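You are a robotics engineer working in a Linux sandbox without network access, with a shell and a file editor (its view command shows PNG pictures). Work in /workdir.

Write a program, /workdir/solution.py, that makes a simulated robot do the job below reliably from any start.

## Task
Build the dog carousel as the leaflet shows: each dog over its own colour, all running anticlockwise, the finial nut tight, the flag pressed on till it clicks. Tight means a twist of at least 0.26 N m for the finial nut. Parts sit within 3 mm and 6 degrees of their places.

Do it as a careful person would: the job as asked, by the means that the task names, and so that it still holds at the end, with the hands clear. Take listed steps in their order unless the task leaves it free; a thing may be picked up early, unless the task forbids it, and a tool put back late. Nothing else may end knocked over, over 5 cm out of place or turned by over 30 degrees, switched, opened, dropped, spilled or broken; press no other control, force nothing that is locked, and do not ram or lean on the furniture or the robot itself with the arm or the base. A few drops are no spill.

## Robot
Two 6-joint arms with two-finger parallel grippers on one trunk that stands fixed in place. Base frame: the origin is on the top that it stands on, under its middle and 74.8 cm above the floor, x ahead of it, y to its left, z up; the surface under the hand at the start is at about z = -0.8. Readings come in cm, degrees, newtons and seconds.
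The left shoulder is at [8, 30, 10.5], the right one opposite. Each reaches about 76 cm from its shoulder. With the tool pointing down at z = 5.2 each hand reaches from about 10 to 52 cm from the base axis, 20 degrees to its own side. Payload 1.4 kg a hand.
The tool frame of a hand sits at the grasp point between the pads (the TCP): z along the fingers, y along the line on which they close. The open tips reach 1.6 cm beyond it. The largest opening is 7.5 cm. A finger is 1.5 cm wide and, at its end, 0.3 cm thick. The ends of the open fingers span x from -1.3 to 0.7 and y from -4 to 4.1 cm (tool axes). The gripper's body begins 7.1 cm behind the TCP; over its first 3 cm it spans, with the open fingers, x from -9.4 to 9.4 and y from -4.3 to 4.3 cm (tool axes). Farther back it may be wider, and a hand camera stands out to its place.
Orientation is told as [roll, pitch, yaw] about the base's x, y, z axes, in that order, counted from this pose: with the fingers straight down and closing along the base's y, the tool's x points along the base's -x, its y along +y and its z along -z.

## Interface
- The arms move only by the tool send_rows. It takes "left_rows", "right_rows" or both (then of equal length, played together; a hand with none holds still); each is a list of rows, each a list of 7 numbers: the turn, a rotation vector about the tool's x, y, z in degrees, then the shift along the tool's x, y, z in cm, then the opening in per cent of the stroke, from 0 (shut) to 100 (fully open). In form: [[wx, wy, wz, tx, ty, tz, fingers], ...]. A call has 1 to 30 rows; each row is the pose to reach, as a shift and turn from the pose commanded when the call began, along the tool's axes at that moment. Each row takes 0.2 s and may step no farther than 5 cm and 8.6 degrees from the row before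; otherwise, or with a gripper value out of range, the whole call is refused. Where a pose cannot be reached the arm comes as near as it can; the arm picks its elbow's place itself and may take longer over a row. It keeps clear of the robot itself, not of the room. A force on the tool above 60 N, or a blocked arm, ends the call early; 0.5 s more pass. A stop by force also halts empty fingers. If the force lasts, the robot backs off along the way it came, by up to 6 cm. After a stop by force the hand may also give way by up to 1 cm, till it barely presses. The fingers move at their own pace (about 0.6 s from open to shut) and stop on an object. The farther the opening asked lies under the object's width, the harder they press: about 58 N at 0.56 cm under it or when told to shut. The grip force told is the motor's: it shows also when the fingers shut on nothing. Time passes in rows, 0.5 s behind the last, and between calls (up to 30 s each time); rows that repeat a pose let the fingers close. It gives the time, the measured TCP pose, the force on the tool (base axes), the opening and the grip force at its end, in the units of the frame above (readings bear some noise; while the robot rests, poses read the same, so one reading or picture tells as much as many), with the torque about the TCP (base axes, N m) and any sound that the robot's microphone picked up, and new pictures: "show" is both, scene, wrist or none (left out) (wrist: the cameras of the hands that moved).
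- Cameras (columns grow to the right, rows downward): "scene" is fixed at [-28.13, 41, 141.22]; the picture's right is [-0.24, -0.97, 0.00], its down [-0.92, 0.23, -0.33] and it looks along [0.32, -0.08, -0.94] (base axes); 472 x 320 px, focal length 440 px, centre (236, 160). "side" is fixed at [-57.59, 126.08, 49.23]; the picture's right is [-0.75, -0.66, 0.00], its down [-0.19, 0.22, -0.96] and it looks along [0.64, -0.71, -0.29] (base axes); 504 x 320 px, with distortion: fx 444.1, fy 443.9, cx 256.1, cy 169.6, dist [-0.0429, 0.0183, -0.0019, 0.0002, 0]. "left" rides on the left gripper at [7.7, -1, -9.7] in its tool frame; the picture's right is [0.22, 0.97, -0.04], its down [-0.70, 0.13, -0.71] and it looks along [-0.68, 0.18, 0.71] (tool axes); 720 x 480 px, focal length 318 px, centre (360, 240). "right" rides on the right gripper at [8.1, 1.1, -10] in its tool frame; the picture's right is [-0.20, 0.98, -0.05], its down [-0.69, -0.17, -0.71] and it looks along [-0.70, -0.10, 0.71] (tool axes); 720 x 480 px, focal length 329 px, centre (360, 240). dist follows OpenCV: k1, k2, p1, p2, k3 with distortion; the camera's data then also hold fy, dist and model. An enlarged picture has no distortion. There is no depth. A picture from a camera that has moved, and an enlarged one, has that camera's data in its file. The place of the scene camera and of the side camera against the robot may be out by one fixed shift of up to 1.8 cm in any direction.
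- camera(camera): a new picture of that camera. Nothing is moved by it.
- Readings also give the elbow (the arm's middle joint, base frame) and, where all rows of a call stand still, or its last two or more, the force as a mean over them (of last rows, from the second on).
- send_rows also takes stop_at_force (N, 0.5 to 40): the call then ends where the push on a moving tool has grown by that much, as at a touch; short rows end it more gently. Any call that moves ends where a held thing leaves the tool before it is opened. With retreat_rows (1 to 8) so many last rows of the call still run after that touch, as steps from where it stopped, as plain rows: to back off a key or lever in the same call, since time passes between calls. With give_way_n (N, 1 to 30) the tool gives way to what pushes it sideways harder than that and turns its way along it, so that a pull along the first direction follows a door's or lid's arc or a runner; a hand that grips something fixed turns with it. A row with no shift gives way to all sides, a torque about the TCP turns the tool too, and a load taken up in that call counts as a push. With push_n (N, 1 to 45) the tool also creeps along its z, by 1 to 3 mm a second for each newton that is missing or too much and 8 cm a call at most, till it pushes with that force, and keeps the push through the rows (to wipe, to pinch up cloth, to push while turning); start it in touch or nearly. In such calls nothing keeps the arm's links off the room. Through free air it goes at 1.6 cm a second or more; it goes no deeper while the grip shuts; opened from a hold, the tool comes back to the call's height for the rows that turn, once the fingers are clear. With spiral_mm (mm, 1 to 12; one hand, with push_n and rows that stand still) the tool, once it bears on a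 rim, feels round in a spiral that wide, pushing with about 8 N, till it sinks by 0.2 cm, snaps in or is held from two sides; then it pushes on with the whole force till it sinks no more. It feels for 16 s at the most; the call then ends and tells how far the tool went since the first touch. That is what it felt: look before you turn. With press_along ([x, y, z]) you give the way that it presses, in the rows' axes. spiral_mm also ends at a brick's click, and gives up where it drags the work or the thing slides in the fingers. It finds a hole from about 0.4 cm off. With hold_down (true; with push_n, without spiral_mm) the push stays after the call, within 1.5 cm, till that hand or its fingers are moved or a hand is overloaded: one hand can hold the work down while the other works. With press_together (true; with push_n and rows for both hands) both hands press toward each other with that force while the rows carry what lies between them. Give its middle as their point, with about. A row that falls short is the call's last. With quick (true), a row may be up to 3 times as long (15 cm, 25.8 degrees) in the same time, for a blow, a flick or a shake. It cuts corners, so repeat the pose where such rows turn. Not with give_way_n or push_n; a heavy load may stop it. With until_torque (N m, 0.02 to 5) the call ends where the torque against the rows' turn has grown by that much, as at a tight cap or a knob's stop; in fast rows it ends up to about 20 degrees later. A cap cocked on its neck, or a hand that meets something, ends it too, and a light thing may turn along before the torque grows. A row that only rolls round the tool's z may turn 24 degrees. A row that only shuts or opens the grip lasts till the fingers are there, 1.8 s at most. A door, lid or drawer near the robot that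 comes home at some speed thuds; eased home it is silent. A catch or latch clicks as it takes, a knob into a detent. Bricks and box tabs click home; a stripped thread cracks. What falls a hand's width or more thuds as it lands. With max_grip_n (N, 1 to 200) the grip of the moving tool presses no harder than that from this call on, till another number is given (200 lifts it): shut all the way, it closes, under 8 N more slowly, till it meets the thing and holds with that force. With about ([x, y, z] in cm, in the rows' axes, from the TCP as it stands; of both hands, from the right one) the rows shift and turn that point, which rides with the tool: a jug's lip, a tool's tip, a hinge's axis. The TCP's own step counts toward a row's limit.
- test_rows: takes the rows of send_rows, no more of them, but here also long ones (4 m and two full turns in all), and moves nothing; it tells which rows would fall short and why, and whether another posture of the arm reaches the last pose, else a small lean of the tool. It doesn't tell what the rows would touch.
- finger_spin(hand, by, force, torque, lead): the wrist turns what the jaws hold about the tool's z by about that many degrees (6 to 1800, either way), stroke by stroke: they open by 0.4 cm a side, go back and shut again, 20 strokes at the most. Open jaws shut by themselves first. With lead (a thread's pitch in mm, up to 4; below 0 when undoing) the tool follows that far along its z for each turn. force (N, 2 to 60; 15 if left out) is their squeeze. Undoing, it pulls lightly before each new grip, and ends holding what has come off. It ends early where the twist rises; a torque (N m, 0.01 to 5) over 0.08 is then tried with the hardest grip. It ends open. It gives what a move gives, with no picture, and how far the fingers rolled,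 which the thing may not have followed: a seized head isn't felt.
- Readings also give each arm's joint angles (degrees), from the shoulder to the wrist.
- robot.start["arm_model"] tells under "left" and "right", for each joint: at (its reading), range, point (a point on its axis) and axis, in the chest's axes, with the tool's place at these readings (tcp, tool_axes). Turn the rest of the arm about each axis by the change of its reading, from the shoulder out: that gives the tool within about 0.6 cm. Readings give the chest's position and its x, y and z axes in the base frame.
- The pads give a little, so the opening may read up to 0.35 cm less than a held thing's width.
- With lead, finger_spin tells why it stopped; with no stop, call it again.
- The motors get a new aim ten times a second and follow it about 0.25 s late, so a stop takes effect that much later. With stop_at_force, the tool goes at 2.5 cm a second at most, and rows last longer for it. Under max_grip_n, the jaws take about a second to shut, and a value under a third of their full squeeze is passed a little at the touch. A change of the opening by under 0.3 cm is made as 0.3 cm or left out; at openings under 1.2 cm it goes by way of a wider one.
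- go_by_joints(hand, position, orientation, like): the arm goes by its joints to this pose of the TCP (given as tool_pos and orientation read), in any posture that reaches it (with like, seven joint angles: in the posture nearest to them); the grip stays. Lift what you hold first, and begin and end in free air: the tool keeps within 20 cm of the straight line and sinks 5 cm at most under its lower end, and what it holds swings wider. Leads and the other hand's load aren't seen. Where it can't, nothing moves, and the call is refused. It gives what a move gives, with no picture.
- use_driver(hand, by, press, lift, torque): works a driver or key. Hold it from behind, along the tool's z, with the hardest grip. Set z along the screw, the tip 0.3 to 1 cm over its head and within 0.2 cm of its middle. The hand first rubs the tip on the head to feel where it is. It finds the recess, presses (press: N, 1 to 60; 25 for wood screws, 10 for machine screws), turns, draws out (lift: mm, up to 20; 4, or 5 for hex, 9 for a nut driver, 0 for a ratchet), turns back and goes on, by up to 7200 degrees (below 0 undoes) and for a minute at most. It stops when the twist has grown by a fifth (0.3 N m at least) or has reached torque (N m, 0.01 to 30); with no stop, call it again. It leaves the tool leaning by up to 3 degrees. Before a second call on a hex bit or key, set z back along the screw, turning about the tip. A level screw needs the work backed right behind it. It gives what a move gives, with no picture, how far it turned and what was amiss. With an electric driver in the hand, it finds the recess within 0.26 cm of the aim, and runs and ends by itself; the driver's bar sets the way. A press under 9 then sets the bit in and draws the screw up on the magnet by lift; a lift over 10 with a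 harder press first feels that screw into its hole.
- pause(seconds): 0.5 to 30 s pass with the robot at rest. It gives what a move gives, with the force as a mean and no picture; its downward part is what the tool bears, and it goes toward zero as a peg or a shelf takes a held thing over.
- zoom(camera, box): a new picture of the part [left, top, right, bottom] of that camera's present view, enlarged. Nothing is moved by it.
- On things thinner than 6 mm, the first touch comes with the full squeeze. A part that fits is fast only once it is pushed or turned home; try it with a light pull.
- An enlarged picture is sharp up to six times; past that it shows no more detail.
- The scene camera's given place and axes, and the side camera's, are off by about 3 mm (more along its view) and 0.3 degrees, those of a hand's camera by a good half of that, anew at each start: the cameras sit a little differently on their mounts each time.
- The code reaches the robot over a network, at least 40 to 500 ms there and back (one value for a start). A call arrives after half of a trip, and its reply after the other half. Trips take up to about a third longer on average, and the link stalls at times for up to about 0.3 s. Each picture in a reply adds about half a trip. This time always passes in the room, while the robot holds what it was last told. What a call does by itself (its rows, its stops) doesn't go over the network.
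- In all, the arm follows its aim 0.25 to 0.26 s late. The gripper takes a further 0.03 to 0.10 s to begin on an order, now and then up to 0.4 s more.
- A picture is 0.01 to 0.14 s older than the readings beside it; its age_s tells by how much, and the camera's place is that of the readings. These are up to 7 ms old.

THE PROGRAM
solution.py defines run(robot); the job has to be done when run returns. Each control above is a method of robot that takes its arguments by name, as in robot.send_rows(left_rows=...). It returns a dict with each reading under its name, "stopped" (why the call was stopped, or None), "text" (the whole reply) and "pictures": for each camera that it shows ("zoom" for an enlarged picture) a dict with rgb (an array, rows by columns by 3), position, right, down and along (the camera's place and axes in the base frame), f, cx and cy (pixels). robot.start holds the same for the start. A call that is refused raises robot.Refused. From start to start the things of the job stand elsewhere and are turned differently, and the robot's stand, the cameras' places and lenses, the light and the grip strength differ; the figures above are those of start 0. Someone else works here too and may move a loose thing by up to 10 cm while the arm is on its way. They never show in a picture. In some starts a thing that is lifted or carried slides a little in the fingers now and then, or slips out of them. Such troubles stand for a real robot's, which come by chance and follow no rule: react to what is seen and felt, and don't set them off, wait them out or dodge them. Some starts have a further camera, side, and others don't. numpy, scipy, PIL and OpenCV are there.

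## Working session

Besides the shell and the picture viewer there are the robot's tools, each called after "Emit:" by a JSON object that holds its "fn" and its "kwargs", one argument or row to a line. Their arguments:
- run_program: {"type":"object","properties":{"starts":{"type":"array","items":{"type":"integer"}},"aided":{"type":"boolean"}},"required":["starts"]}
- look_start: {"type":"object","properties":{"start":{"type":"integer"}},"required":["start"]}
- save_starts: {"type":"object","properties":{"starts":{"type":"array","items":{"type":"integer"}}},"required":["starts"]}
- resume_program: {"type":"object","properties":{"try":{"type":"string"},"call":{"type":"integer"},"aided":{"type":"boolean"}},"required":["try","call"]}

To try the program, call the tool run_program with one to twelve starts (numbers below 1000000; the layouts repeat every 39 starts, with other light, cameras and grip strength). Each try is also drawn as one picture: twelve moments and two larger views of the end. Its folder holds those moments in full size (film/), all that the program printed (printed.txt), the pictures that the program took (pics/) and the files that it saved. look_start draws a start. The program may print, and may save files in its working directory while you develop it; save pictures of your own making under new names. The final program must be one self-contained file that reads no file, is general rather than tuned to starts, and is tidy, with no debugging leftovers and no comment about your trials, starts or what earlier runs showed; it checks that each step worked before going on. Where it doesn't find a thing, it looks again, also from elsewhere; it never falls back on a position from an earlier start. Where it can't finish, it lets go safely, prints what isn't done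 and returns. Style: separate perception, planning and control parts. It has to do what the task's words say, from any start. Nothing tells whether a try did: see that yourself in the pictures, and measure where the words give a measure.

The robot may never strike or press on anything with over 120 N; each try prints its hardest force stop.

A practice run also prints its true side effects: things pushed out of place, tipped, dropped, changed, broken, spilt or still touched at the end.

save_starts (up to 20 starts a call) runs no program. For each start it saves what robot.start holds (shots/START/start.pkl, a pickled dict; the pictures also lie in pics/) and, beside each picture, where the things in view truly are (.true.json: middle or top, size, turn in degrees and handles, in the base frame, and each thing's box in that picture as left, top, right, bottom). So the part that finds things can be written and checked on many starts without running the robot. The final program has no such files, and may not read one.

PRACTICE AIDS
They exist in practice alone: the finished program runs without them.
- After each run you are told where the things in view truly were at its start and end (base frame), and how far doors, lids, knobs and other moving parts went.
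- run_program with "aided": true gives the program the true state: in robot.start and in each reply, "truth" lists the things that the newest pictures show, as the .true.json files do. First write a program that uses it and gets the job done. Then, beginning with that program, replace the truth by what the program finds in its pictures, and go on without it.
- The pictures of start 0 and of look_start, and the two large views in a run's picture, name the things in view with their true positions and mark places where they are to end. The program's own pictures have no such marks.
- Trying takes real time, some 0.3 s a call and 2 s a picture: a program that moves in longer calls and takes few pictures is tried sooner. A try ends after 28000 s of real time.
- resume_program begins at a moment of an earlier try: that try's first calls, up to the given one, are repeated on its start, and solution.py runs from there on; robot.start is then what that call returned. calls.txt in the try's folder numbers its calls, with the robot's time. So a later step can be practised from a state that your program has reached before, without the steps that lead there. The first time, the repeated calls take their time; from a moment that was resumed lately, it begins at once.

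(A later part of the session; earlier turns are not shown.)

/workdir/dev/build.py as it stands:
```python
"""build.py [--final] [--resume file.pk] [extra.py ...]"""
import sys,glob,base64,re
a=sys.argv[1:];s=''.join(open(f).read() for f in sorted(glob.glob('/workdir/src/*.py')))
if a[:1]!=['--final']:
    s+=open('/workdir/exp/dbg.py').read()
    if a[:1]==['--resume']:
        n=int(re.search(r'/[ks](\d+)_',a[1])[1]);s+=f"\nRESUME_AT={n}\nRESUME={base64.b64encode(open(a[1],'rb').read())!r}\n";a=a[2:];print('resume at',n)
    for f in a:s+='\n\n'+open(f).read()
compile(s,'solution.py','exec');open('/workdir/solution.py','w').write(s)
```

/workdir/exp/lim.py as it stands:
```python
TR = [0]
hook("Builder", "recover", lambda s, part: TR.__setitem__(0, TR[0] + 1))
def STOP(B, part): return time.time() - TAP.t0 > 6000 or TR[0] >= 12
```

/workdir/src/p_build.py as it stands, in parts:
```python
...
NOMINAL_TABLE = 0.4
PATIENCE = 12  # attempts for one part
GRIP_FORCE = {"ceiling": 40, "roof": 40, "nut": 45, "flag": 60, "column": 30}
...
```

```bash
cd /workdir && for s in 51 48; do n=$(grep -n -m1 "TROUBLE" runs/043_start$s/log.txt | cut -d: -f1); sed -n "$((n-$([ $s = 51 ] && echo 18 || echo 4))),\$p" runs/043_start$s/log.txt | grep -v "register" | sed 's/ [0-9]*s c[0-9]*//;s/  */ /g' | cut -c1-150 | head -$([ $s = 51 ] && echo 52 || echo 12); echo; done
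```

```text
[1891] inspect orange 0.75 n174 g3 p3 d[ 0.26 -0.82 0.44 -0.01 0.03 -0.03] seat[ 2.04 -0.06]
[1891] inspect yellow 0.61 n215 g3 p3 d[ 0.2 -0.35 -0.53 -0.03 -0.01 0.01] seat[-1.95 -0.02]
[1891] inspect green 0.37 n134 g3 p3 d[-0.09 -0.12 0.09 0. 0. 0.01] seat[-0.59 -0.04]
[1891] inspect blue 0.73 n139 g3 p3 d[-0.16 -0.41 0.49 -0.02 0.01 0. ] seat[ 1.69 -0.03]
[1891] inspect purple 0.33 n94 g3 p3 d[ 0.03 -0.45 0.65 0.02 -0. -0.01] seat[ 3.45 -0.02]
[1891] inspect purple 0.33 n94 g17 p3 d[ 0.03 -0.45 0.65 0.02 -0. -0.01] seat[ 3.45 -0.02]
[1891] audit red 0.6 orange 1.8 yellow -1.7 green -0.7 blue 1.6 purple 3.2
[1891] plan purple [43.18 3.05 3.87]y127t3.5 left w0.0 lean35 q[19. 35. 85. 47. 57. 84.] drop0.0 c1.6 PUSH [-0.06 -0.05 -0. ]
[1895] watcher (array([ 74., 12., 92., 80., 109., 107.]), array([-32.86, 4.03, 13.19]))
[1897] _refit deck 0.64 n1264 g1 p2 d[ 0. 0. -0.04 -0.13 -0.09 0. ] hand[0.16 0.1 0.15]
[1897] inspect purple 0.43 n42 g1 p2 d[ 0.15 0.42 0.11 0.01 0.01 -0.02] seat[ 3.35 -0.04]
[1903] _refit deck 0.63 n1242 g1 p2 d[ 0. 0. -0.01 -0.06 -0.05 0. ] hand[0.07 0.05 0.11]
[1903] inspect purple 0.42 n43 g1 p2 d[ 0.05 0.08 0.04 -0. 0. -0. ] seat[ 3.38 -0.04]
[1911] _refit deck 0.59 n1250 g1 p2 d[ 0. 0. -0.01 0.01 0.01 0. ] hand[-0.01 -0.02 0.06]
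[1911] inspect purple 0.28 n43 g1 p2 d[ 1.16 -0.03 -3.52 -0.01 -0.03 0.01] seat[-0.16 -0.03]
[1911] !! TROUBLE the purple dog is not seen in its place
[1911] out [0.71 1.81 0.45] [0.07 1.5 ]
[1912] plan purple [43.01 2.92 3.86]y127t3.0 left w0.0 lean50 q[18. 38. 83. 39. 43. 28.] drop0.0 c1.7 PUSH [-0.07 -0.05 -0. ]
[1913] watcher (array([ 74., 12., 92., 80., 109., 107.]), array([-32.71, 4.17, 13.21]))
[1915] _refit deck 0.62 n1535 g1 p2 d[ 0. 0. 0.19 -0. 0.13 0. ] hand[ 0.01 -0.1 0.22]
[1915] inspect purple 0.43 n58 g1 p2 d[ 0.79 -0.13 -3.45 -0.01 -0.04 -0. ] seat[-0.08 -0.04]
[1920] _refit deck 0.62 n1695 g1 p2 d[ 0. 0. -0.12 -0.06 -0.08 0. ] hand[0.08 0.07 0.14]
[1920] inspect purple 0.32 n97 g1 p2 d[-0.07 -0.09 -0.73 -0.01 0.01 0.01] seat[-0.81 -0.03]
[1920] !! TROUBLE the purple dog is not where it was
[1920] out [0.01 0.28 0.42] [1.3 1.5]
[1942] _refit deck 0.62 n1581 g1 p2 d[0. 0. 0.14 0.21 0.11 0. ] hand[ 0.02 -0.04 -0.03]
[1942] inspect red 0.89 n128 g3 p3 d[-0.07 0.36 -0.07 0.02 -0.01 -0.03] seat[ 0.57 -0.04]
[1942] inspect orange 0.88 n191 g3 p3 d[ 0.12 -0.74 0.63 -0.03 -0.02 0.03] seat[ 2.51 -0.02]
[1942] inspect yellow 0.67 n172 g3 p3 d[ 0.49 -0.53 0.3 -0. -0.01 -0.01] seat[-1.39 -0.04]
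[1942] inspect green 0.57 n150 g3 p3 d[-0.05 -0.11 0.11 0.01 -0. -0.01] seat[-0.55 -0.05]
[1942] inspect blue 0.77 n128 g3 p3 d[ 0.5 0.45 -0.36 -0.01 0.01 0.01] seat[ 1.31 -0.02]
[1942] inspect purple 0.40 n20 g3 p3 d[ 0.08 -0.54 -1.71 -0. 0.01 0.02] seat[-1.79 -0.01]
[1942] audit red 0.6 orange 2.2 yellow -1.5 green -0.5 blue 1.3 purple -1.4
[1947] END

[891] plan ceiling [44.61 47.05 0.4 ]y0 left w3.0 lean22 q[-27. 27. 95. 37. 84. -6.] drop0.7 c0.3 
[895] _refit ceiling 0.99 n148 g1 p1 d[0. 0. 0. 0.2 0.06 0. ] hand[-0.05 -0.02 0.1 ]
[898] _refit ceiling 0.01 n219 g1 p1 d[0. 0. 0. 0.05 0.07 0. ] hand[-0.01 -0.02 0.01]
[898] !! LOSE ceiling locate sure
[898] !! TROUBLE the ceiling is not where it was
[898] out [0. 0. 1.] [0.98 1.5 ]
[899] == ADVANCE ceiling 
[911] find ceiling [40.19 43.96 0.4 ]y0
[918] _refit ceiling 0.96 n591 g1 p2 d[ 0. 0. 0. 0.15 -0.04 0. ] hand[-0.04 -0.03 0.07]
[918] == ADVANCE ceiling 
[918] plan ceiling [40.34 43.92 0.4 ]y0 left w3.0 lean22 q[-29. 20. 103. 45. 70. -51.] drop0.7 c0.4 
[922] _refit ceiling 0.99 n146 g1 p1 d[ 0. 0. 0. 0.07 -0.06 0. ] hand[-0.02 0.01 0.14]
```

```bash
cd /workdir && sed -i 's/^PATIENCE = 12/PATIENCE = 16/' src/p_build.py && sed -i 's/>= 12/>= 18/;s/> 6000/> 6500/' exp/lim.py && python3 dev/build.py exp/lim.py && for d in runs/043_start{42,43,46,47,48,53}; do rm -rf $d/pics $d/film; done
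```

```text
(no output)
```

Emit:
{"fn": "run_program", "kwargs": {
  "starts": [54,56,57,58,59,60,61,63,64,65],
  "aided": true
}}

```text
start 54: the simulator could not run this start; take another

start 56: the simulator could not run this start; take another

start 57: the simulator could not run this start; take another

start 58: the simulator could not run this start; take another

start 59: the simulator could not run this start; take another

start 60: the simulator could not run this start; take another

start 61: the simulator could not run this start; take another

start 63: the simulator could not run this start; take another

start 64: the simulator could not run this start; take another

start 65: the simulator could not run this start; take another
```

```bash
cd /workdir; ls runs | tail -4; ls runs/044* 2>/dev/null | head; free -m; df -h /workdir /tmp | tail -2; ps aux --sort=-rss | head -4 | cut -c1-150
```

```text
043_start49
043_start51
043_start53
043_start77
               total        used        free      shared  buff/cache   available
Mem:            3983         392        3320          13         535        3591
Swap:              0           0           0
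/dev/vda        252G   30G   52G  37% /
/dev/vda        252G   30G   52G  37% /
USER       PID %CPU %MEM    VSZ   RSS TTY      STAT START   TIME COMMAND
root         1  1.2  0.3  65004 12964 ?        S<Ll 18:06   1:38 /process_api --firecracker-init --addr 0.0.0.0:2024 --max-ws-buffer-size 32768 --bloc
agent     8008  0.0  0.1   5768  4728 ?        Ss   18:19   0:00 bash /dev/fd/3
```

Emit:
{"fn": "save_starts", "kwargs": {
  "starts": [54]
}}

```text
shots/54: start.pkl, pics/000_scene.true.json, pics/000_right.true.json, pics/000_left.true.json, pics/000_side.true.json
```

```bash
cd /workdir && du -sh runs/043_start45 runs/043_start45/pics runs m /tmp 2>/dev/null; rm -rf m/*; rm -rf runs/043_start{51,77,49}/pics; df -h /workdir | tail -1
```

```text
853M	runs/043_start45
25G	runs
2.1G	m
8.9M	/tmp
/dev/vda        252G   27G   55G  34% /
```

Emit:
{"fn": "run_program", "kwargs": {
  "starts": [54,56,57,58,59,60,61,63,64,65],
  "aided": true
}}

```text
start 54: the program ran to its end; ended at 2584 s after 1568 calls; force stops 0; side effects: none; picture: runs/046_start54/film.png
truly, at the start (base frame, cm): carousel deck middle [38.3, -3.5, 8.8], turned 18.0 degrees; column foot middle [6.0, 14.8, 0.0], turned 40.0 degrees; carousel column middle [25.5, -11.7, 4.1], turned -71.0 degrees; carousel ceiling middle [43.8, 16.6, 1.0], turned -99.0 degrees; striped carousel roof middle [42.0, -20.7, 1.9], turned 178.0 degrees; carousel pole middle [19.8, 15.0, 5.6], turned -159.0 degrees; red card dog middle [14.6, 9.7, 0.9], turned 119.0 degrees; carousel pole middle [20.8, 11.5, 5.6], turned 35.0 degrees; orange card dog middle [26.6, -25.5, 0.9], turned 97.0 degrees; carousel pole middle [21.8, 8.0, 5.6], turned -14.0 degrees; yellow card dog middle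 [32.7, 8.9, 0.9], turned -30.0 degrees; carousel pole middle [23.3, 16.0, 5.6], turned -97.0 degrees; green card dog middle [21.5, -17.4, 0.9], turned -150.0 degrees; carousel pole middle [24.3, 12.5, 5.6], turned -66.0 degrees; blue card dog middle [20.0, -22.8, 0.9], turned -134.0 degrees; carousel pole middle [25.3, 8.9, 5.6], turned -47.0 degrees
truly, at the end (base frame, cm): carousel deck middle [38.3, -3.7, 8.8], turned 23.0 degrees; column foot middle [38.3, -3.7, 2.1], turned -26.0 degrees; carousel column middle [38.2, -3.7, 7.2], turned -109.0 degrees; carousel ceiling middle [38.3, -3.7, 12.2], turned -104.0 degrees; striped carousel roof middle [38.3, -3.7, 14.5], turned -161.0 degrees; carousel pole middle [35.0, -8.1, 5.7], turned 163.0 degrees; red card dog middle [40.8, -8.6, 4.5], turned 24.0 degrees; carousel pole middle [40.7, -8.6, 5.7], turned -47.0 degrees; orange card dog middle [43.7, -4.0, 4.5], turned 84.0 degrees; carousel pole middle [43.7, -4.1, 5.7], turned -97.0 degrees; carousel pole middle [32.9, -3.1, 5.7], turned 46.0 degrees; green card dog middle [35.7, 1.1, 4.5], turned -157.0 degrees; carousel pole middle [35.9, 1.2, 5.7], turned 45.0 degrees; blue card dog middle [32.8, -3.3, 4.5], turned -98.0 degrees; carousel pole middle [41.3, 0.8, 5.7], turned -41.0 degrees; purple card dog middle [35.2, -8.2, 4.5], turned -37.0 degrees
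Trying again: the left arm was stopped: stopped in row 1 (left hand): the held thing left the tool; the commanded pose is now the measured one
The carousel is built.
calls 1568 wall 3515 cpu 465 MB 436

start 56: the program ran to its end; ended at 2889 s after 1602 calls; force stops 0; side effects: none; picture: runs/046_start56/film.png
truly, at the start (base frame, cm): carousel deck middle [33.7, 14.7, 8.6], turned -112.0 degrees; column foot middle [44.6, 9.6, 0.1], turned 126.0 degrees; carousel column middle [17.4, 41.1, 4.1], turned 9.0 degrees; carousel ceiling middle [45.6, 41.1, 1.1], turned -72.0 degrees; striped carousel roof middle [40.6, -7.2, 1.9], turned -76.0 degrees; carousel pole middle [24.3, 36.9, 5.6], turned 108.0 degrees; red card dog middle [18.8, 20.4, 1.0], turned 149.0 degrees; carousel pole middle [23.5, 33.5, 5.6], turned 52.0 degrees; orange card dog middle [28.8, -10.2, 1.0], turned -115.0 degrees; carousel pole middle [22.6, 30.1, 5.6], turned 47.0 degrees; yellow card dog middle [25.9, -0.2, 1.0], turned -159.0 degrees; carousel pole middle [27.8, 36.0, 5.6], turned 51.0 degrees; green card dog middle [17.7, -4.9, 1.0], turned 172.0 degrees; carousel pole middle [26.9, 32.6, 5.6], turned 80.0 degrees; blue card dog middle [8.2, 10.6, 1.0], turned -28.0 degrees; carousel pole middle [26.0, 29.2, 5.6], turned -89.0 degrees
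truly, at the end (base frame, cm): carousel deck middle [33.9, 14.6, 8.6], turned -118.0 degrees; column foot middle [33.9, 14.7, 2.1], turned 113.0 degrees; carousel column middle [33.9, 14.6, 7.1], turned 11.0 degrees; carousel ceiling middle [33.9, 14.6, 11.9], turned -115.0 degrees; striped carousel roof middle [33.9, 14.6, 14.2], turned -59.0 degrees; carousel pole middle [34.2, 9.3, 5.7], turned 34.0 degrees; red card dog middle [29.1, 16.9, 4.5], turned -115.0 degrees; carousel pole middle [33.4, 20.0, 5.7], turned 51.0 degrees; orange card dog middle [29.6, 11.7, 4.5], turned -58.0 degrees; carousel pole middle [29.2, 17.0, 5.7], turned 6.0 degrees; yellow card dog middle [34.3, 9.3, 4.5], turned 2.0 degrees; carousel pole middle [38.7, 12.4, 5.7], turned 7.0 degrees; green card dog middle [38.8, 12.5, 4.5], turned 62.0 degrees; carousel pole middle [38.3, 17.7, 5.7], turned 36.0 degrees; blue card dog middle [38.2, 17.8, 4.5], turned 120.0 degrees; carousel pole middle [29.5, 11.8, 5.7], turned 167.0 degrees
The carousel is built.
calls 1602 wall 4288 cpu 532 MB 414

start 57: the program ran to its end; ended at 2463 s after 1534 calls; force stops 0; side effects: none; picture: runs/046_start57/film.png
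truly, at the start (base frame, cm): carousel deck middle [33.8, 38.4, 9.4], turned 160.0 degrees; column foot middle [48.0, 65.0, 0.4], turned -69.0 degrees; carousel column middle [11.1, 51.4, 4.7], turned 137.0 degrees; carousel ceiling middle [54.0, 51.8, 1.5], turned -94.0 degrees; striped carousel roof middle [44.6, 10.6, 2.4], turned -94.0 degrees; carousel pole middle [28.9, 57.2, 6.2], turned 26.0 degrees; red card dog middle [34.6, 9.4, 1.4], turned -75.0 degrees; carousel pole middle [30.4, 53.8, 6.2], turned 64.0 degrees; orange card dog middle [54.3, 28.4, 1.4], turned 66.0 degrees; carousel pole middle [31.9, 50.4, 6.2], turned 59.0 degrees; yellow card dog middle [46.3, 27.8, 1.4], turned 150.0 degrees; carousel pole middle [32.3, 58.7, 6.2], turned 170.0 degrees; green card dog middle [28.2, 13.8, 1.4], turned -43.0 degrees; carousel pole middle [33.8, 55.3, 6.2], turned 50.0 degrees; blue card dog middle [22.6, 27.9, 1.4], turned -165.0 degrees; carousel pole middle [35.3, 51.9, 6.2], turned -86.0 degrees
truly, at the end (base frame, cm): carousel deck middle [33.8, 38.3, 9.4], turned 159.0 degrees; column foot middle [33.8, 38.2, 2.6], turned -105.0 degrees; carousel column middle [33.8, 38.2, 7.8], turned 118.0 degrees; carousel ceiling middle [33.8, 38.2, 12.9], turned -115.0 degrees; striped carousel roof middle [33.8, 38.3, 15.3], turned -55.0 degrees; carousel pole middle [32.0, 33.0, 6.3], turned -94.0 degrees; red card dog middle [35.7, 43.5, 5.1], turned 159.0 degrees; carousel pole middle [28.3, 37.1, 6.3], turned -116.0 degrees; orange card dog middle [30.0, 42.3, 5.1], turned -140.0 degrees; carousel pole middle [35.8, 43.5, 6.3], turned 104.0 degrees; yellow card dog middle [28.3, 37.0, 5.1], turned -82.0 degrees; carousel pole middle [30.1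, 42.4, 6.3], turned -145.0 degrees; carousel pole middle [37.5, 34.1, 6.3], turned 65.0 degrees; blue card dog middle [37.7, 34.2, 5.1], turned 36.0 degrees; carousel pole middle [39.2, 39.4, 6.3], turned -40.0 degrees; purple card dog middle [39.2, 39.6, 5.1], turned 100.0 degrees
The carousel is built.
calls 1534 wall 3625 cpu 600 MB 419

start 58: the program ran to its end; ended at 2970 s after 1619 calls; force stops 0; side effects: none; picture: runs/046_start58/film.png
truly, at the start (base frame, cm): carousel deck middle [40.0, 18.4, 8.5], turned -105.0 degrees; column foot middle [15.6, 10.3, -0.2], turned 1.0 degrees; carousel column middle [28.0, 35.7, 3.9], turned -147.0 degrees; carousel ceiling middle [65.7, 38.9, 0.8], turned 76.0 degrees; striped carousel roof middle [35.3, -3.9, 1.6], turned 138.0 degrees; carousel pole middle [44.5, 42.9, 5.4], turned -20.0 degrees; red card dog middle [53.9, 34.0, 0.7], turned -153.0 degrees; carousel pole middle [44.0, 39.3, 5.4], turned 171.0 degrees; orange card dog middle [17.8, 20.2, 0.7], turned 14.0 degrees; carousel pole middle [43.5, 35.7, 5.4], turned 16.0 degrees; yellow card dog middle [27.3, 12.6, 0.7], turned -50.0 degrees; carousel pole middle [48.1, 42.3, 5.4], turned 43.0 degrees; green card dog middle [26.9, 28.6, 0.7], turned -44.0 degrees; carousel pole middle [47.6, 38.7, 5.4], turned 180.0 degrees; blue card dog middle [9.5, 6.9, 0.7], turned -19.0 degrees; carousel pole middle [47.1, 35.1, 5.4], turned 4.0 degrees
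truly, at the end (base frame, cm): carousel deck middle [39.8, 18.1, 8.5], turned -98.0 degrees; column foot middle [39.8, 18.0, 1.9], turned 128.0 degrees; carousel column middle [39.8, 18.0, 6.9], turned -125.0 degrees; carousel ceiling middle [39.8, 18.0, 11.9], turned 68.0 degrees; striped carousel roof middle [39.8, 18.0, 14.3], turned 177.0 degrees; carousel pole middle [42.9, 22.6, 5.5], turned 10.0 degrees; red card dog middle [34.4, 18.5, 4.3], turned -97.0 degrees; carousel pole middle [45.2, 17.3, 5.5], turned 156.0 degrees; orange card dog middle [36.8, 13.5, 4.3], turned -40.0 degrees; carousel pole middle [42.1, 13.2, 5.5], turned -26.0 degrees; yellow card dog middle [42.2, 13.2, 4.3], turned 24.0 degrees; carousel pole middle [34.5, 18.6, 5.5], turned 31.0 degrees; green card dog middle [45.3, 17.5, 4.3], turned 82.0 degrees; carousel pole middle [37.5, 23.1, 5.5], turned 116.0 degrees; blue card dog middle [42.8, 22.6, 4.3], turned 145.0 degrees; carousel pole middle [36.7, 13.6, 5.5], turned -5.0 degrees
Trying again: the left arm was stopped: held up
The carousel is built.
calls 1619 wall 4058 cpu 567 MB 440

start 59: the program ran to its end; ended at 2476 s after 1573 calls; force stops 0; side effects: none; picture: runs/046_start59/film.png
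truly, at the start (base frame, cm): carousel deck middle [41.1, 22.2, 9.0], turned -2.0 degrees; column foot middle [17.1, 48.7, 0.0], turned -141.0 degrees; carousel column middle [42.5, 34.0, 4.2], turned -176.0 degrees; carousel ceiling middle [45.2, 46.0, 1.1], turned -95.0 degrees; striped carousel roof middle [44.5, 3.4, 1.9], turned 163.0 degrees; carousel pole middle [23.4, 40.9, 5.8], turned -86.0 degrees; red card dog middle [21.3, -2.4, 1.0], turned 115.0 degrees; carousel pole middle [21.9, 37.4, 5.8], turned 115.0 degrees; orange card dog middle [28.4, 10.0, 1.0], turned 76.0 degrees; carousel pole middle [20.5, 34.0, 5.8], turned -170.0 degrees; yellow card dog middle [17.5, 20.0, 1.0], turned 41.0 degrees; carousel pole middle [26.8, 39.4, 5.8], turned 12.0 degrees; green card dog middle [53.8, 28.5, 1.0], turned -115.0 degrees; carousel pole middle [25.4, 36.0, 5.8], turned 83.0 degrees; blue card dog middle [23.3, 8.9, 1.0], turned -104.0 degrees; carousel pole middle [23.9, 32.5, 5.8], turned 66.0 degrees
truly, at the end (base frame, cm): carousel deck middle [41.2, 22.0, 9.0], turned 3.0 degrees; column foot middle [41.1, 22.0, 2.2], turned 161.0 degrees; carousel column middle [41.2, 22.1, 7.4], turned 172.0 degrees; carousel ceiling middle [41.1, 22.0, 12.5], turned -122.0 degrees; striped carousel roof middle [41.1, 22.0, 14.9], turned -179.0 degrees; carousel pole middle [45.7, 25.4, 5.9], turned -121.0 degrees; red card dog middle [41.8, 16.6, 4.7], turned 4.0 degrees; carousel pole middle [36.6, 18.7, 5.9], turned -7.0 degrees; orange card dog middle [46.4, 19.9, 4.7], turned 62.0 degrees; carousel pole middle [36.1, 24.4, 5.9], turned -97.0 degrees; yellow card dog middle [45.6, 25.5, 4.7], turned 121.0 degrees; carousel pole middle [46.3, 19.8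, 5.9], turned -22.0 degrees; green card dog middle [40.5, 27.6, 4.7], turned -176.0 degrees; carousel pole middle [41.7, 16.5, 5.9], turned 21.0 degrees; blue card dog middle [36.0, 24.3, 4.7], turned -116.0 degrees; carousel pole middle [40.6, 27.6, 5.9], turned 108.0 degrees
Trying again: the foot is not where it was
The carousel is built.
calls 1573 wall 3763 cpu 500 MB 437

start 60: the program ran to its end; ended at 3237 s after 1877 calls; force stops 0; side effects: none; picture: runs/046_start60/film.png
truly, at the start (base frame, cm): carousel deck middle [35.1, 49.5, 9.4], turned -106.0 degrees; column foot middle [14.2, 56.4, 0.2], turned -157.0 degrees; carousel column middle [18.3, 66.7, 4.5], turned 65.0 degrees; carousel ceiling middle [42.4, 76.5, 1.3], turned -73.0 degrees; striped carousel roof middle [41.1, 28.8, 2.2], turned -125.0 degrees; carousel pole middle [26.1, 73.4, 6.1], turned 161.0 degrees; red card dog middle [22.4, 43.5, 1.2], turned 14.0 degrees; carousel pole middle [25.8, 69.6, 6.1], turned 39.0 degrees; orange card dog middle [27.5, 20.8, 1.2], turned 89.0 degrees; carousel pole middle [25.5, 65.8, 6.1], turned -40.0 degrees; yellow card dog middle [46.9, 48.3, 1.2], turned -26.0 degrees; carousel pole middle [29.9, 73.1, 6.1], turned 160.0 degrees; green card dog middle [29.5, 59.6, 1.2], turned 163.0 degrees; carousel pole middle [29.6, 69.3, 6.1], turned 122.0 degrees; blue card dog middle [18.5, 22.8, 1.2], turned -54.0 degrees; carousel pole middle [29.3, 65.5, 6.1], turned -82.0 degrees
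truly, at the end (base frame, cm): carousel deck middle [35.2, 49.5, 9.4], turned -105.0 degrees; column foot middle [35.1, 49.5, 2.4], turned 155.0 degrees; carousel column middle [35.1, 49.5, 7.7], turned 20.0 degrees; carousel ceiling middle [35.1, 49.5, 12.9], turned -44.0 degrees; striped carousel roof middle [35.1, 49.5, 15.4], turned -96.0 degrees; carousel pole middle [29.7, 51.0, 6.2], turned 74.0 degrees; red card dog middle [29.6, 50.8, 5.0], turned -105.0 degrees; carousel pole middle [33.5, 54.9, 6.2], turned 56.0 degrees; orange card dog middle [31.5, 45.3, 5.0], turned -47.0 degrees; carousel pole middle [40.7, 48.1, 6.2], turned -114.0 degrees; yellow card dog middle [37.0, 44.2, 5.0], turned 17.0 degrees; carousel pole middle [31.4, 45.3, 6.2], turned 131.0 degrees; green card dog middle [40.7, 48.2, 5.0], turned 74.0 degrees; carousel pole middle [36.9, 44.1, 6.2], turned 56.0 degrees; blue card dog middle [39.0, 53.9, 5.0], turned 133.0 degrees; carousel pole middle [39.0, 53.8, 6.2], turned -109.0 degrees
Trying again: the red dog has shifted in the fingers
Trying again: the left arm was stopped: stopped in row 1 (left hand): the held thing left the tool; the commanded pose is now the measured one
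The carousel is built.
calls 1877 wall 4504 cpu 693 MB 438

start 61: the program ran to its end; ended at 3008 s after 1725 calls; force stops 0; side effects: none; picture: runs/046_start61/film.png
truly, at the start (base frame, cm): carousel deck middle [33.6, 10.3, 9.5], turned -88.0 degrees; column foot middle [12.5, 10.3, 0.4], turned -122.0 degrees; carousel column middle [23.6, 38.9, 4.7], turned -93.0 degrees; carousel ceiling middle [37.0, 27.7, 1.5], turned 178.0 degrees; striped carousel roof middle [41.2, -9.2, 2.4], turned -73.0 degrees; carousel pole middle [17.6, 25.9, 6.3], turned 170.0 degrees; red card dog middle [25.5, -15.3, 1.4], turned 140.0 degrees; carousel pole middle [15.8, 22.6, 6.3], turned -10.0 degrees; orange card dog middle [5.2, -11.1, 1.4], turned 154.0 degrees; carousel pole middle [14.0, 19.4, 6.3], turned -113.0 degrees; yellow card dog middle [32.2, -20.5, 1.4], turned -90.0 degrees; carousel pole middle [20.9, 24.1, 6.3], turned -23.0 degrees; green card dog middle [23.1, -6.3, 1.4], turned 1.0 degrees; carousel pole middle [19.1, 20.8, 6.3], turned 73.0 degrees; blue card dog middle [47.3, 12.3, 1.4], turned -179.0 degrees; carousel pole middle [17.3, 17.6, 6.3], turned -147.0 degrees
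truly, at the end (base frame, cm): carousel deck middle [33.3, 10.3, 9.5], turned -86.0 degrees; column foot middle [33.3, 10.3, 2.6], turned 16.0 degrees; carousel column middle [33.3, 10.3, 7.8], turned -92.0 degrees; carousel ceiling middle [33.3, 10.3, 13.0], turned 151.0 degrees; striped carousel roof middle [33.3, 10.3, 15.4], turned -54.0 degrees; red card dog middle [27.8, 9.5, 5.1], turned -86.0 degrees; carousel pole middle [30.2, 15.0, 6.4], turned 68.0 degrees; orange card dog middle [31.2, 5.2, 5.1], turned -24.0 degrees; carousel pole middle [35.8, 15.3, 6.4], turned -6.0 degrees; carousel pole middle [38.9, 11.0, 6.4], turned -38.0 degrees; green card dog middle [39.0, 11.1, 5.1], turned 93.0 degrees; carousel pole middle [31.1, 5.2, 6.4], turned 35.0 degrees; blue card dog middle [35.7, 15.4, 5.1], turned 154.0 degrees; carousel pole middle [36.4, 5.6, 6.4], turned -144.0 degrees; purple card dog middle [30.1, 14.9, 5.1], turned -146.0 degrees; finial nut middle [33.3, 10.3, 19.1], turned 101.0 degrees
The carousel is built.
calls 1725 wall 4313 cpu 561 MB 438

start 63: the program ran to its end; ended at 3475 s after 1832 calls; force stops 0; side effects: none; picture: runs/046_start63/film.png
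truly, at the start (base frame, cm): carousel deck middle [36.5, 5.0, 8.9], turned -67.0 degrees; column foot middle [48.7, 13.1, 0.0], turned 44.0 degrees; carousel column middle [17.2, 21.3, 4.2], turned -156.0 degrees; carousel ceiling middle [39.4, 29.3, 1.0], turned -74.0 degrees; striped carousel roof middle [37.7, -16.9, 1.9], turned 28.0 degrees; carousel pole middle [21.0, 26.5, 5.7], turned -79.0 degrees; red card dog middle [22.8, -1.6, 0.9], turned 88.0 degrees; carousel pole middle [22.0, 22.9, 5.7], turned -119.0 degrees; orange card dog middle [5.6, -9.7, 0.9], turned 84.0 degrees; carousel pole middle [22.9, 19.3, 5.7], turned -148.0 degrees; yellow card dog middle [10.4, -3.2, 0.9], turned 22.0 degrees; carousel pole middle [24.6, 27.4, 5.7], turned 27.0 degrees; green card dog middle [19.2, 11.4, 0.9], turned -59.0 degrees; carousel pole middle [25.6, 23.8, 5.7], turned -36.0 degrees; blue card dog middle [27.4, 12.4, 0.9], turned 180.0 degrees; carousel pole middle [26.5, 20.2, 5.7], turned -111.0 degrees
truly, at the end (base frame, cm): carousel deck middle [36.4, 5.2, 8.9], turned -113.0 degrees; column foot middle [36.5, 5.2, 2.1], turned -25.0 degrees; carousel column middle [36.4, 5.2, 7.3], turned 104.0 degrees; carousel ceiling middle [36.5, 5.2, 12.4], turned -158.0 degrees; striped carousel roof middle [36.5, 5.2, 14.8], turned 4.0 degrees; carousel pole middle [35.5, 10.6, 5.8], turned 93.0 degrees; red card dog middle [31.6, 8.1, 3.1], turned -113.0 degrees; carousel pole middle [40.9, 8.6, 5.8], turned -111.0 degrees; orange card dog middle [32.2, 1.5, 4.6], turned -54.0 degrees; carousel pole middle [32.1, 1.6, 5.8], turned 136.0 degrees; yellow card dog middle [37.3, -0.3, 4.6], turned 7.0 degrees; carousel pole middle [31.0, -5.7, 0.0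], turned -170.0 degrees; green card dog middle [41.7, 3.4, 4.6], turned 65.0 degrees; carousel pole middle [41.7, 3.2, 5.8], turned -63.0 degrees; blue card dog middle [40.8, 8.7, 4.6], turned 128.0 degrees; carousel pole middle [37.1, -0.3, 5.8], turned -164.0 degrees
Trying again: the red dog is not seen in its place
Trying again: the red dog is not where it was
Trying again: the red dog is not where it was
Trying again: the red dog is not where it was
Trying again: the red dog is not where it was
Trying again: the red dog is not where it was
Trying again: the red dog is not where it was
Trying again: the right arm was stopped
Trying again: the right arm was stopped
Trying again: the right arm has no free way
Trying again: the right arm has no free way
Trying again: the red dog is not where it was
Trying again: the red dog is not where it was
Trying again: the red dog is not where it was
Trying again: the red dog is not where it was
The carousel is built.
calls 1832 wall 4787 cpu 1003 MB 479

start 64: the simulator could not run this start; take another

start 65: the program ran to its end; ended at 3100 s after 1813 calls; force stops 0; side effects: none; picture: runs/046_start65/film.png
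truly, at the start (base frame, cm): carousel deck middle [35.3, -2.1, 8.6], turned 168.0 degrees; column foot middle [21.0, -9.6, 0.0], turned 111.0 degrees; carousel column middle [23.3, 30.9, 4.0], turned -59.0 degrees; carousel ceiling middle [36.5, 18.9, 1.0], turned -94.0 degrees; striped carousel roof middle [41.2, -16.5, 1.8], turned 16.0 degrees; carousel pole middle [11.5, 19.1, 5.5], turned 118.0 degrees; red card dog middle [21.2, 6.2, 0.9], turned 64.0 degrees; carousel pole middle [11.2, 15.6, 5.5], turned -99.0 degrees; orange card dog middle [5.0, -7.5, 0.9], turned -21.0 degrees; carousel pole middle [10.8, 12.0, 5.5], turned 20.0 degrees; yellow card dog middle [13.5, 4.8, 0.9], turned 58.0 degrees; green card dog middle [18.9, -20.2, 0.9], turned 161.0 degrees; carousel pole middle [14.7, 15.3, 5.5], turned -141.0 degrees; blue card dog middle [23.9, -22.9, 0.9], turned 77.0 degrees; carousel pole middle [14.4, 11.7, 5.5], turned -67.0 degrees; purple card dog middle [26.9, 11.0, 0.9], turned 94.0 degrees
truly, at the end (base frame, cm): carousel deck middle [40.6, -1.5, 8.6], turned 171.0 degrees; column foot middle [40.6, -1.6, 2.0], turned 162.0 degrees; carousel column middle [40.6, -1.5, 7.0], turned -176.0 degrees; carousel ceiling middle [40.7, -1.5, 11.9], turned -119.0 degrees; striped carousel roof middle [40.6, -1.5, 14.2], turned 36.0 degrees; carousel pole middle [35.7, -3.7, 5.6], turned 160.0 degrees; red card dog middle [41.1, 3.8, 4.4], turned 172.0 degrees; carousel pole middle [40.1, -6.8, 5.6], turned -148.0 degrees; orange card dog middle [36.3, 1.5, 4.4], turned -127.0 degrees; carousel pole middle [41.2, 3.8, 5.6], turned 31.0 degrees; yellow card dog middle [35.7, -3.8, 4.4], turned -69.0 degrees; carousel pole middle [36.3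, 1.7, 5.6], turned -160.0 degrees; green card dog middle [40.2, -6.8, 4.4], turned -9.0 degrees; carousel pole middle [44.9, -4.7, 5.6], turned 174.0 degrees; blue card dog middle [45.0, -4.6, 4.4], turned 51.0 degrees; carousel pole middle [45.6, 0.6, 5.6], turned -43.0 degrees
Trying again: the column is not where it was
Trying again: the pole is not seen over its place
Trying again: the pole is not seen over its place
Trying again: the pole is not where it was
Trying again: the purple dog is not seen over its place
Trying again: the purple dog is not seen in its place
Trying again: the flag is not seen over its place
The carousel is built.
calls 1813 wall 4415 cpu 728 MB 486
```

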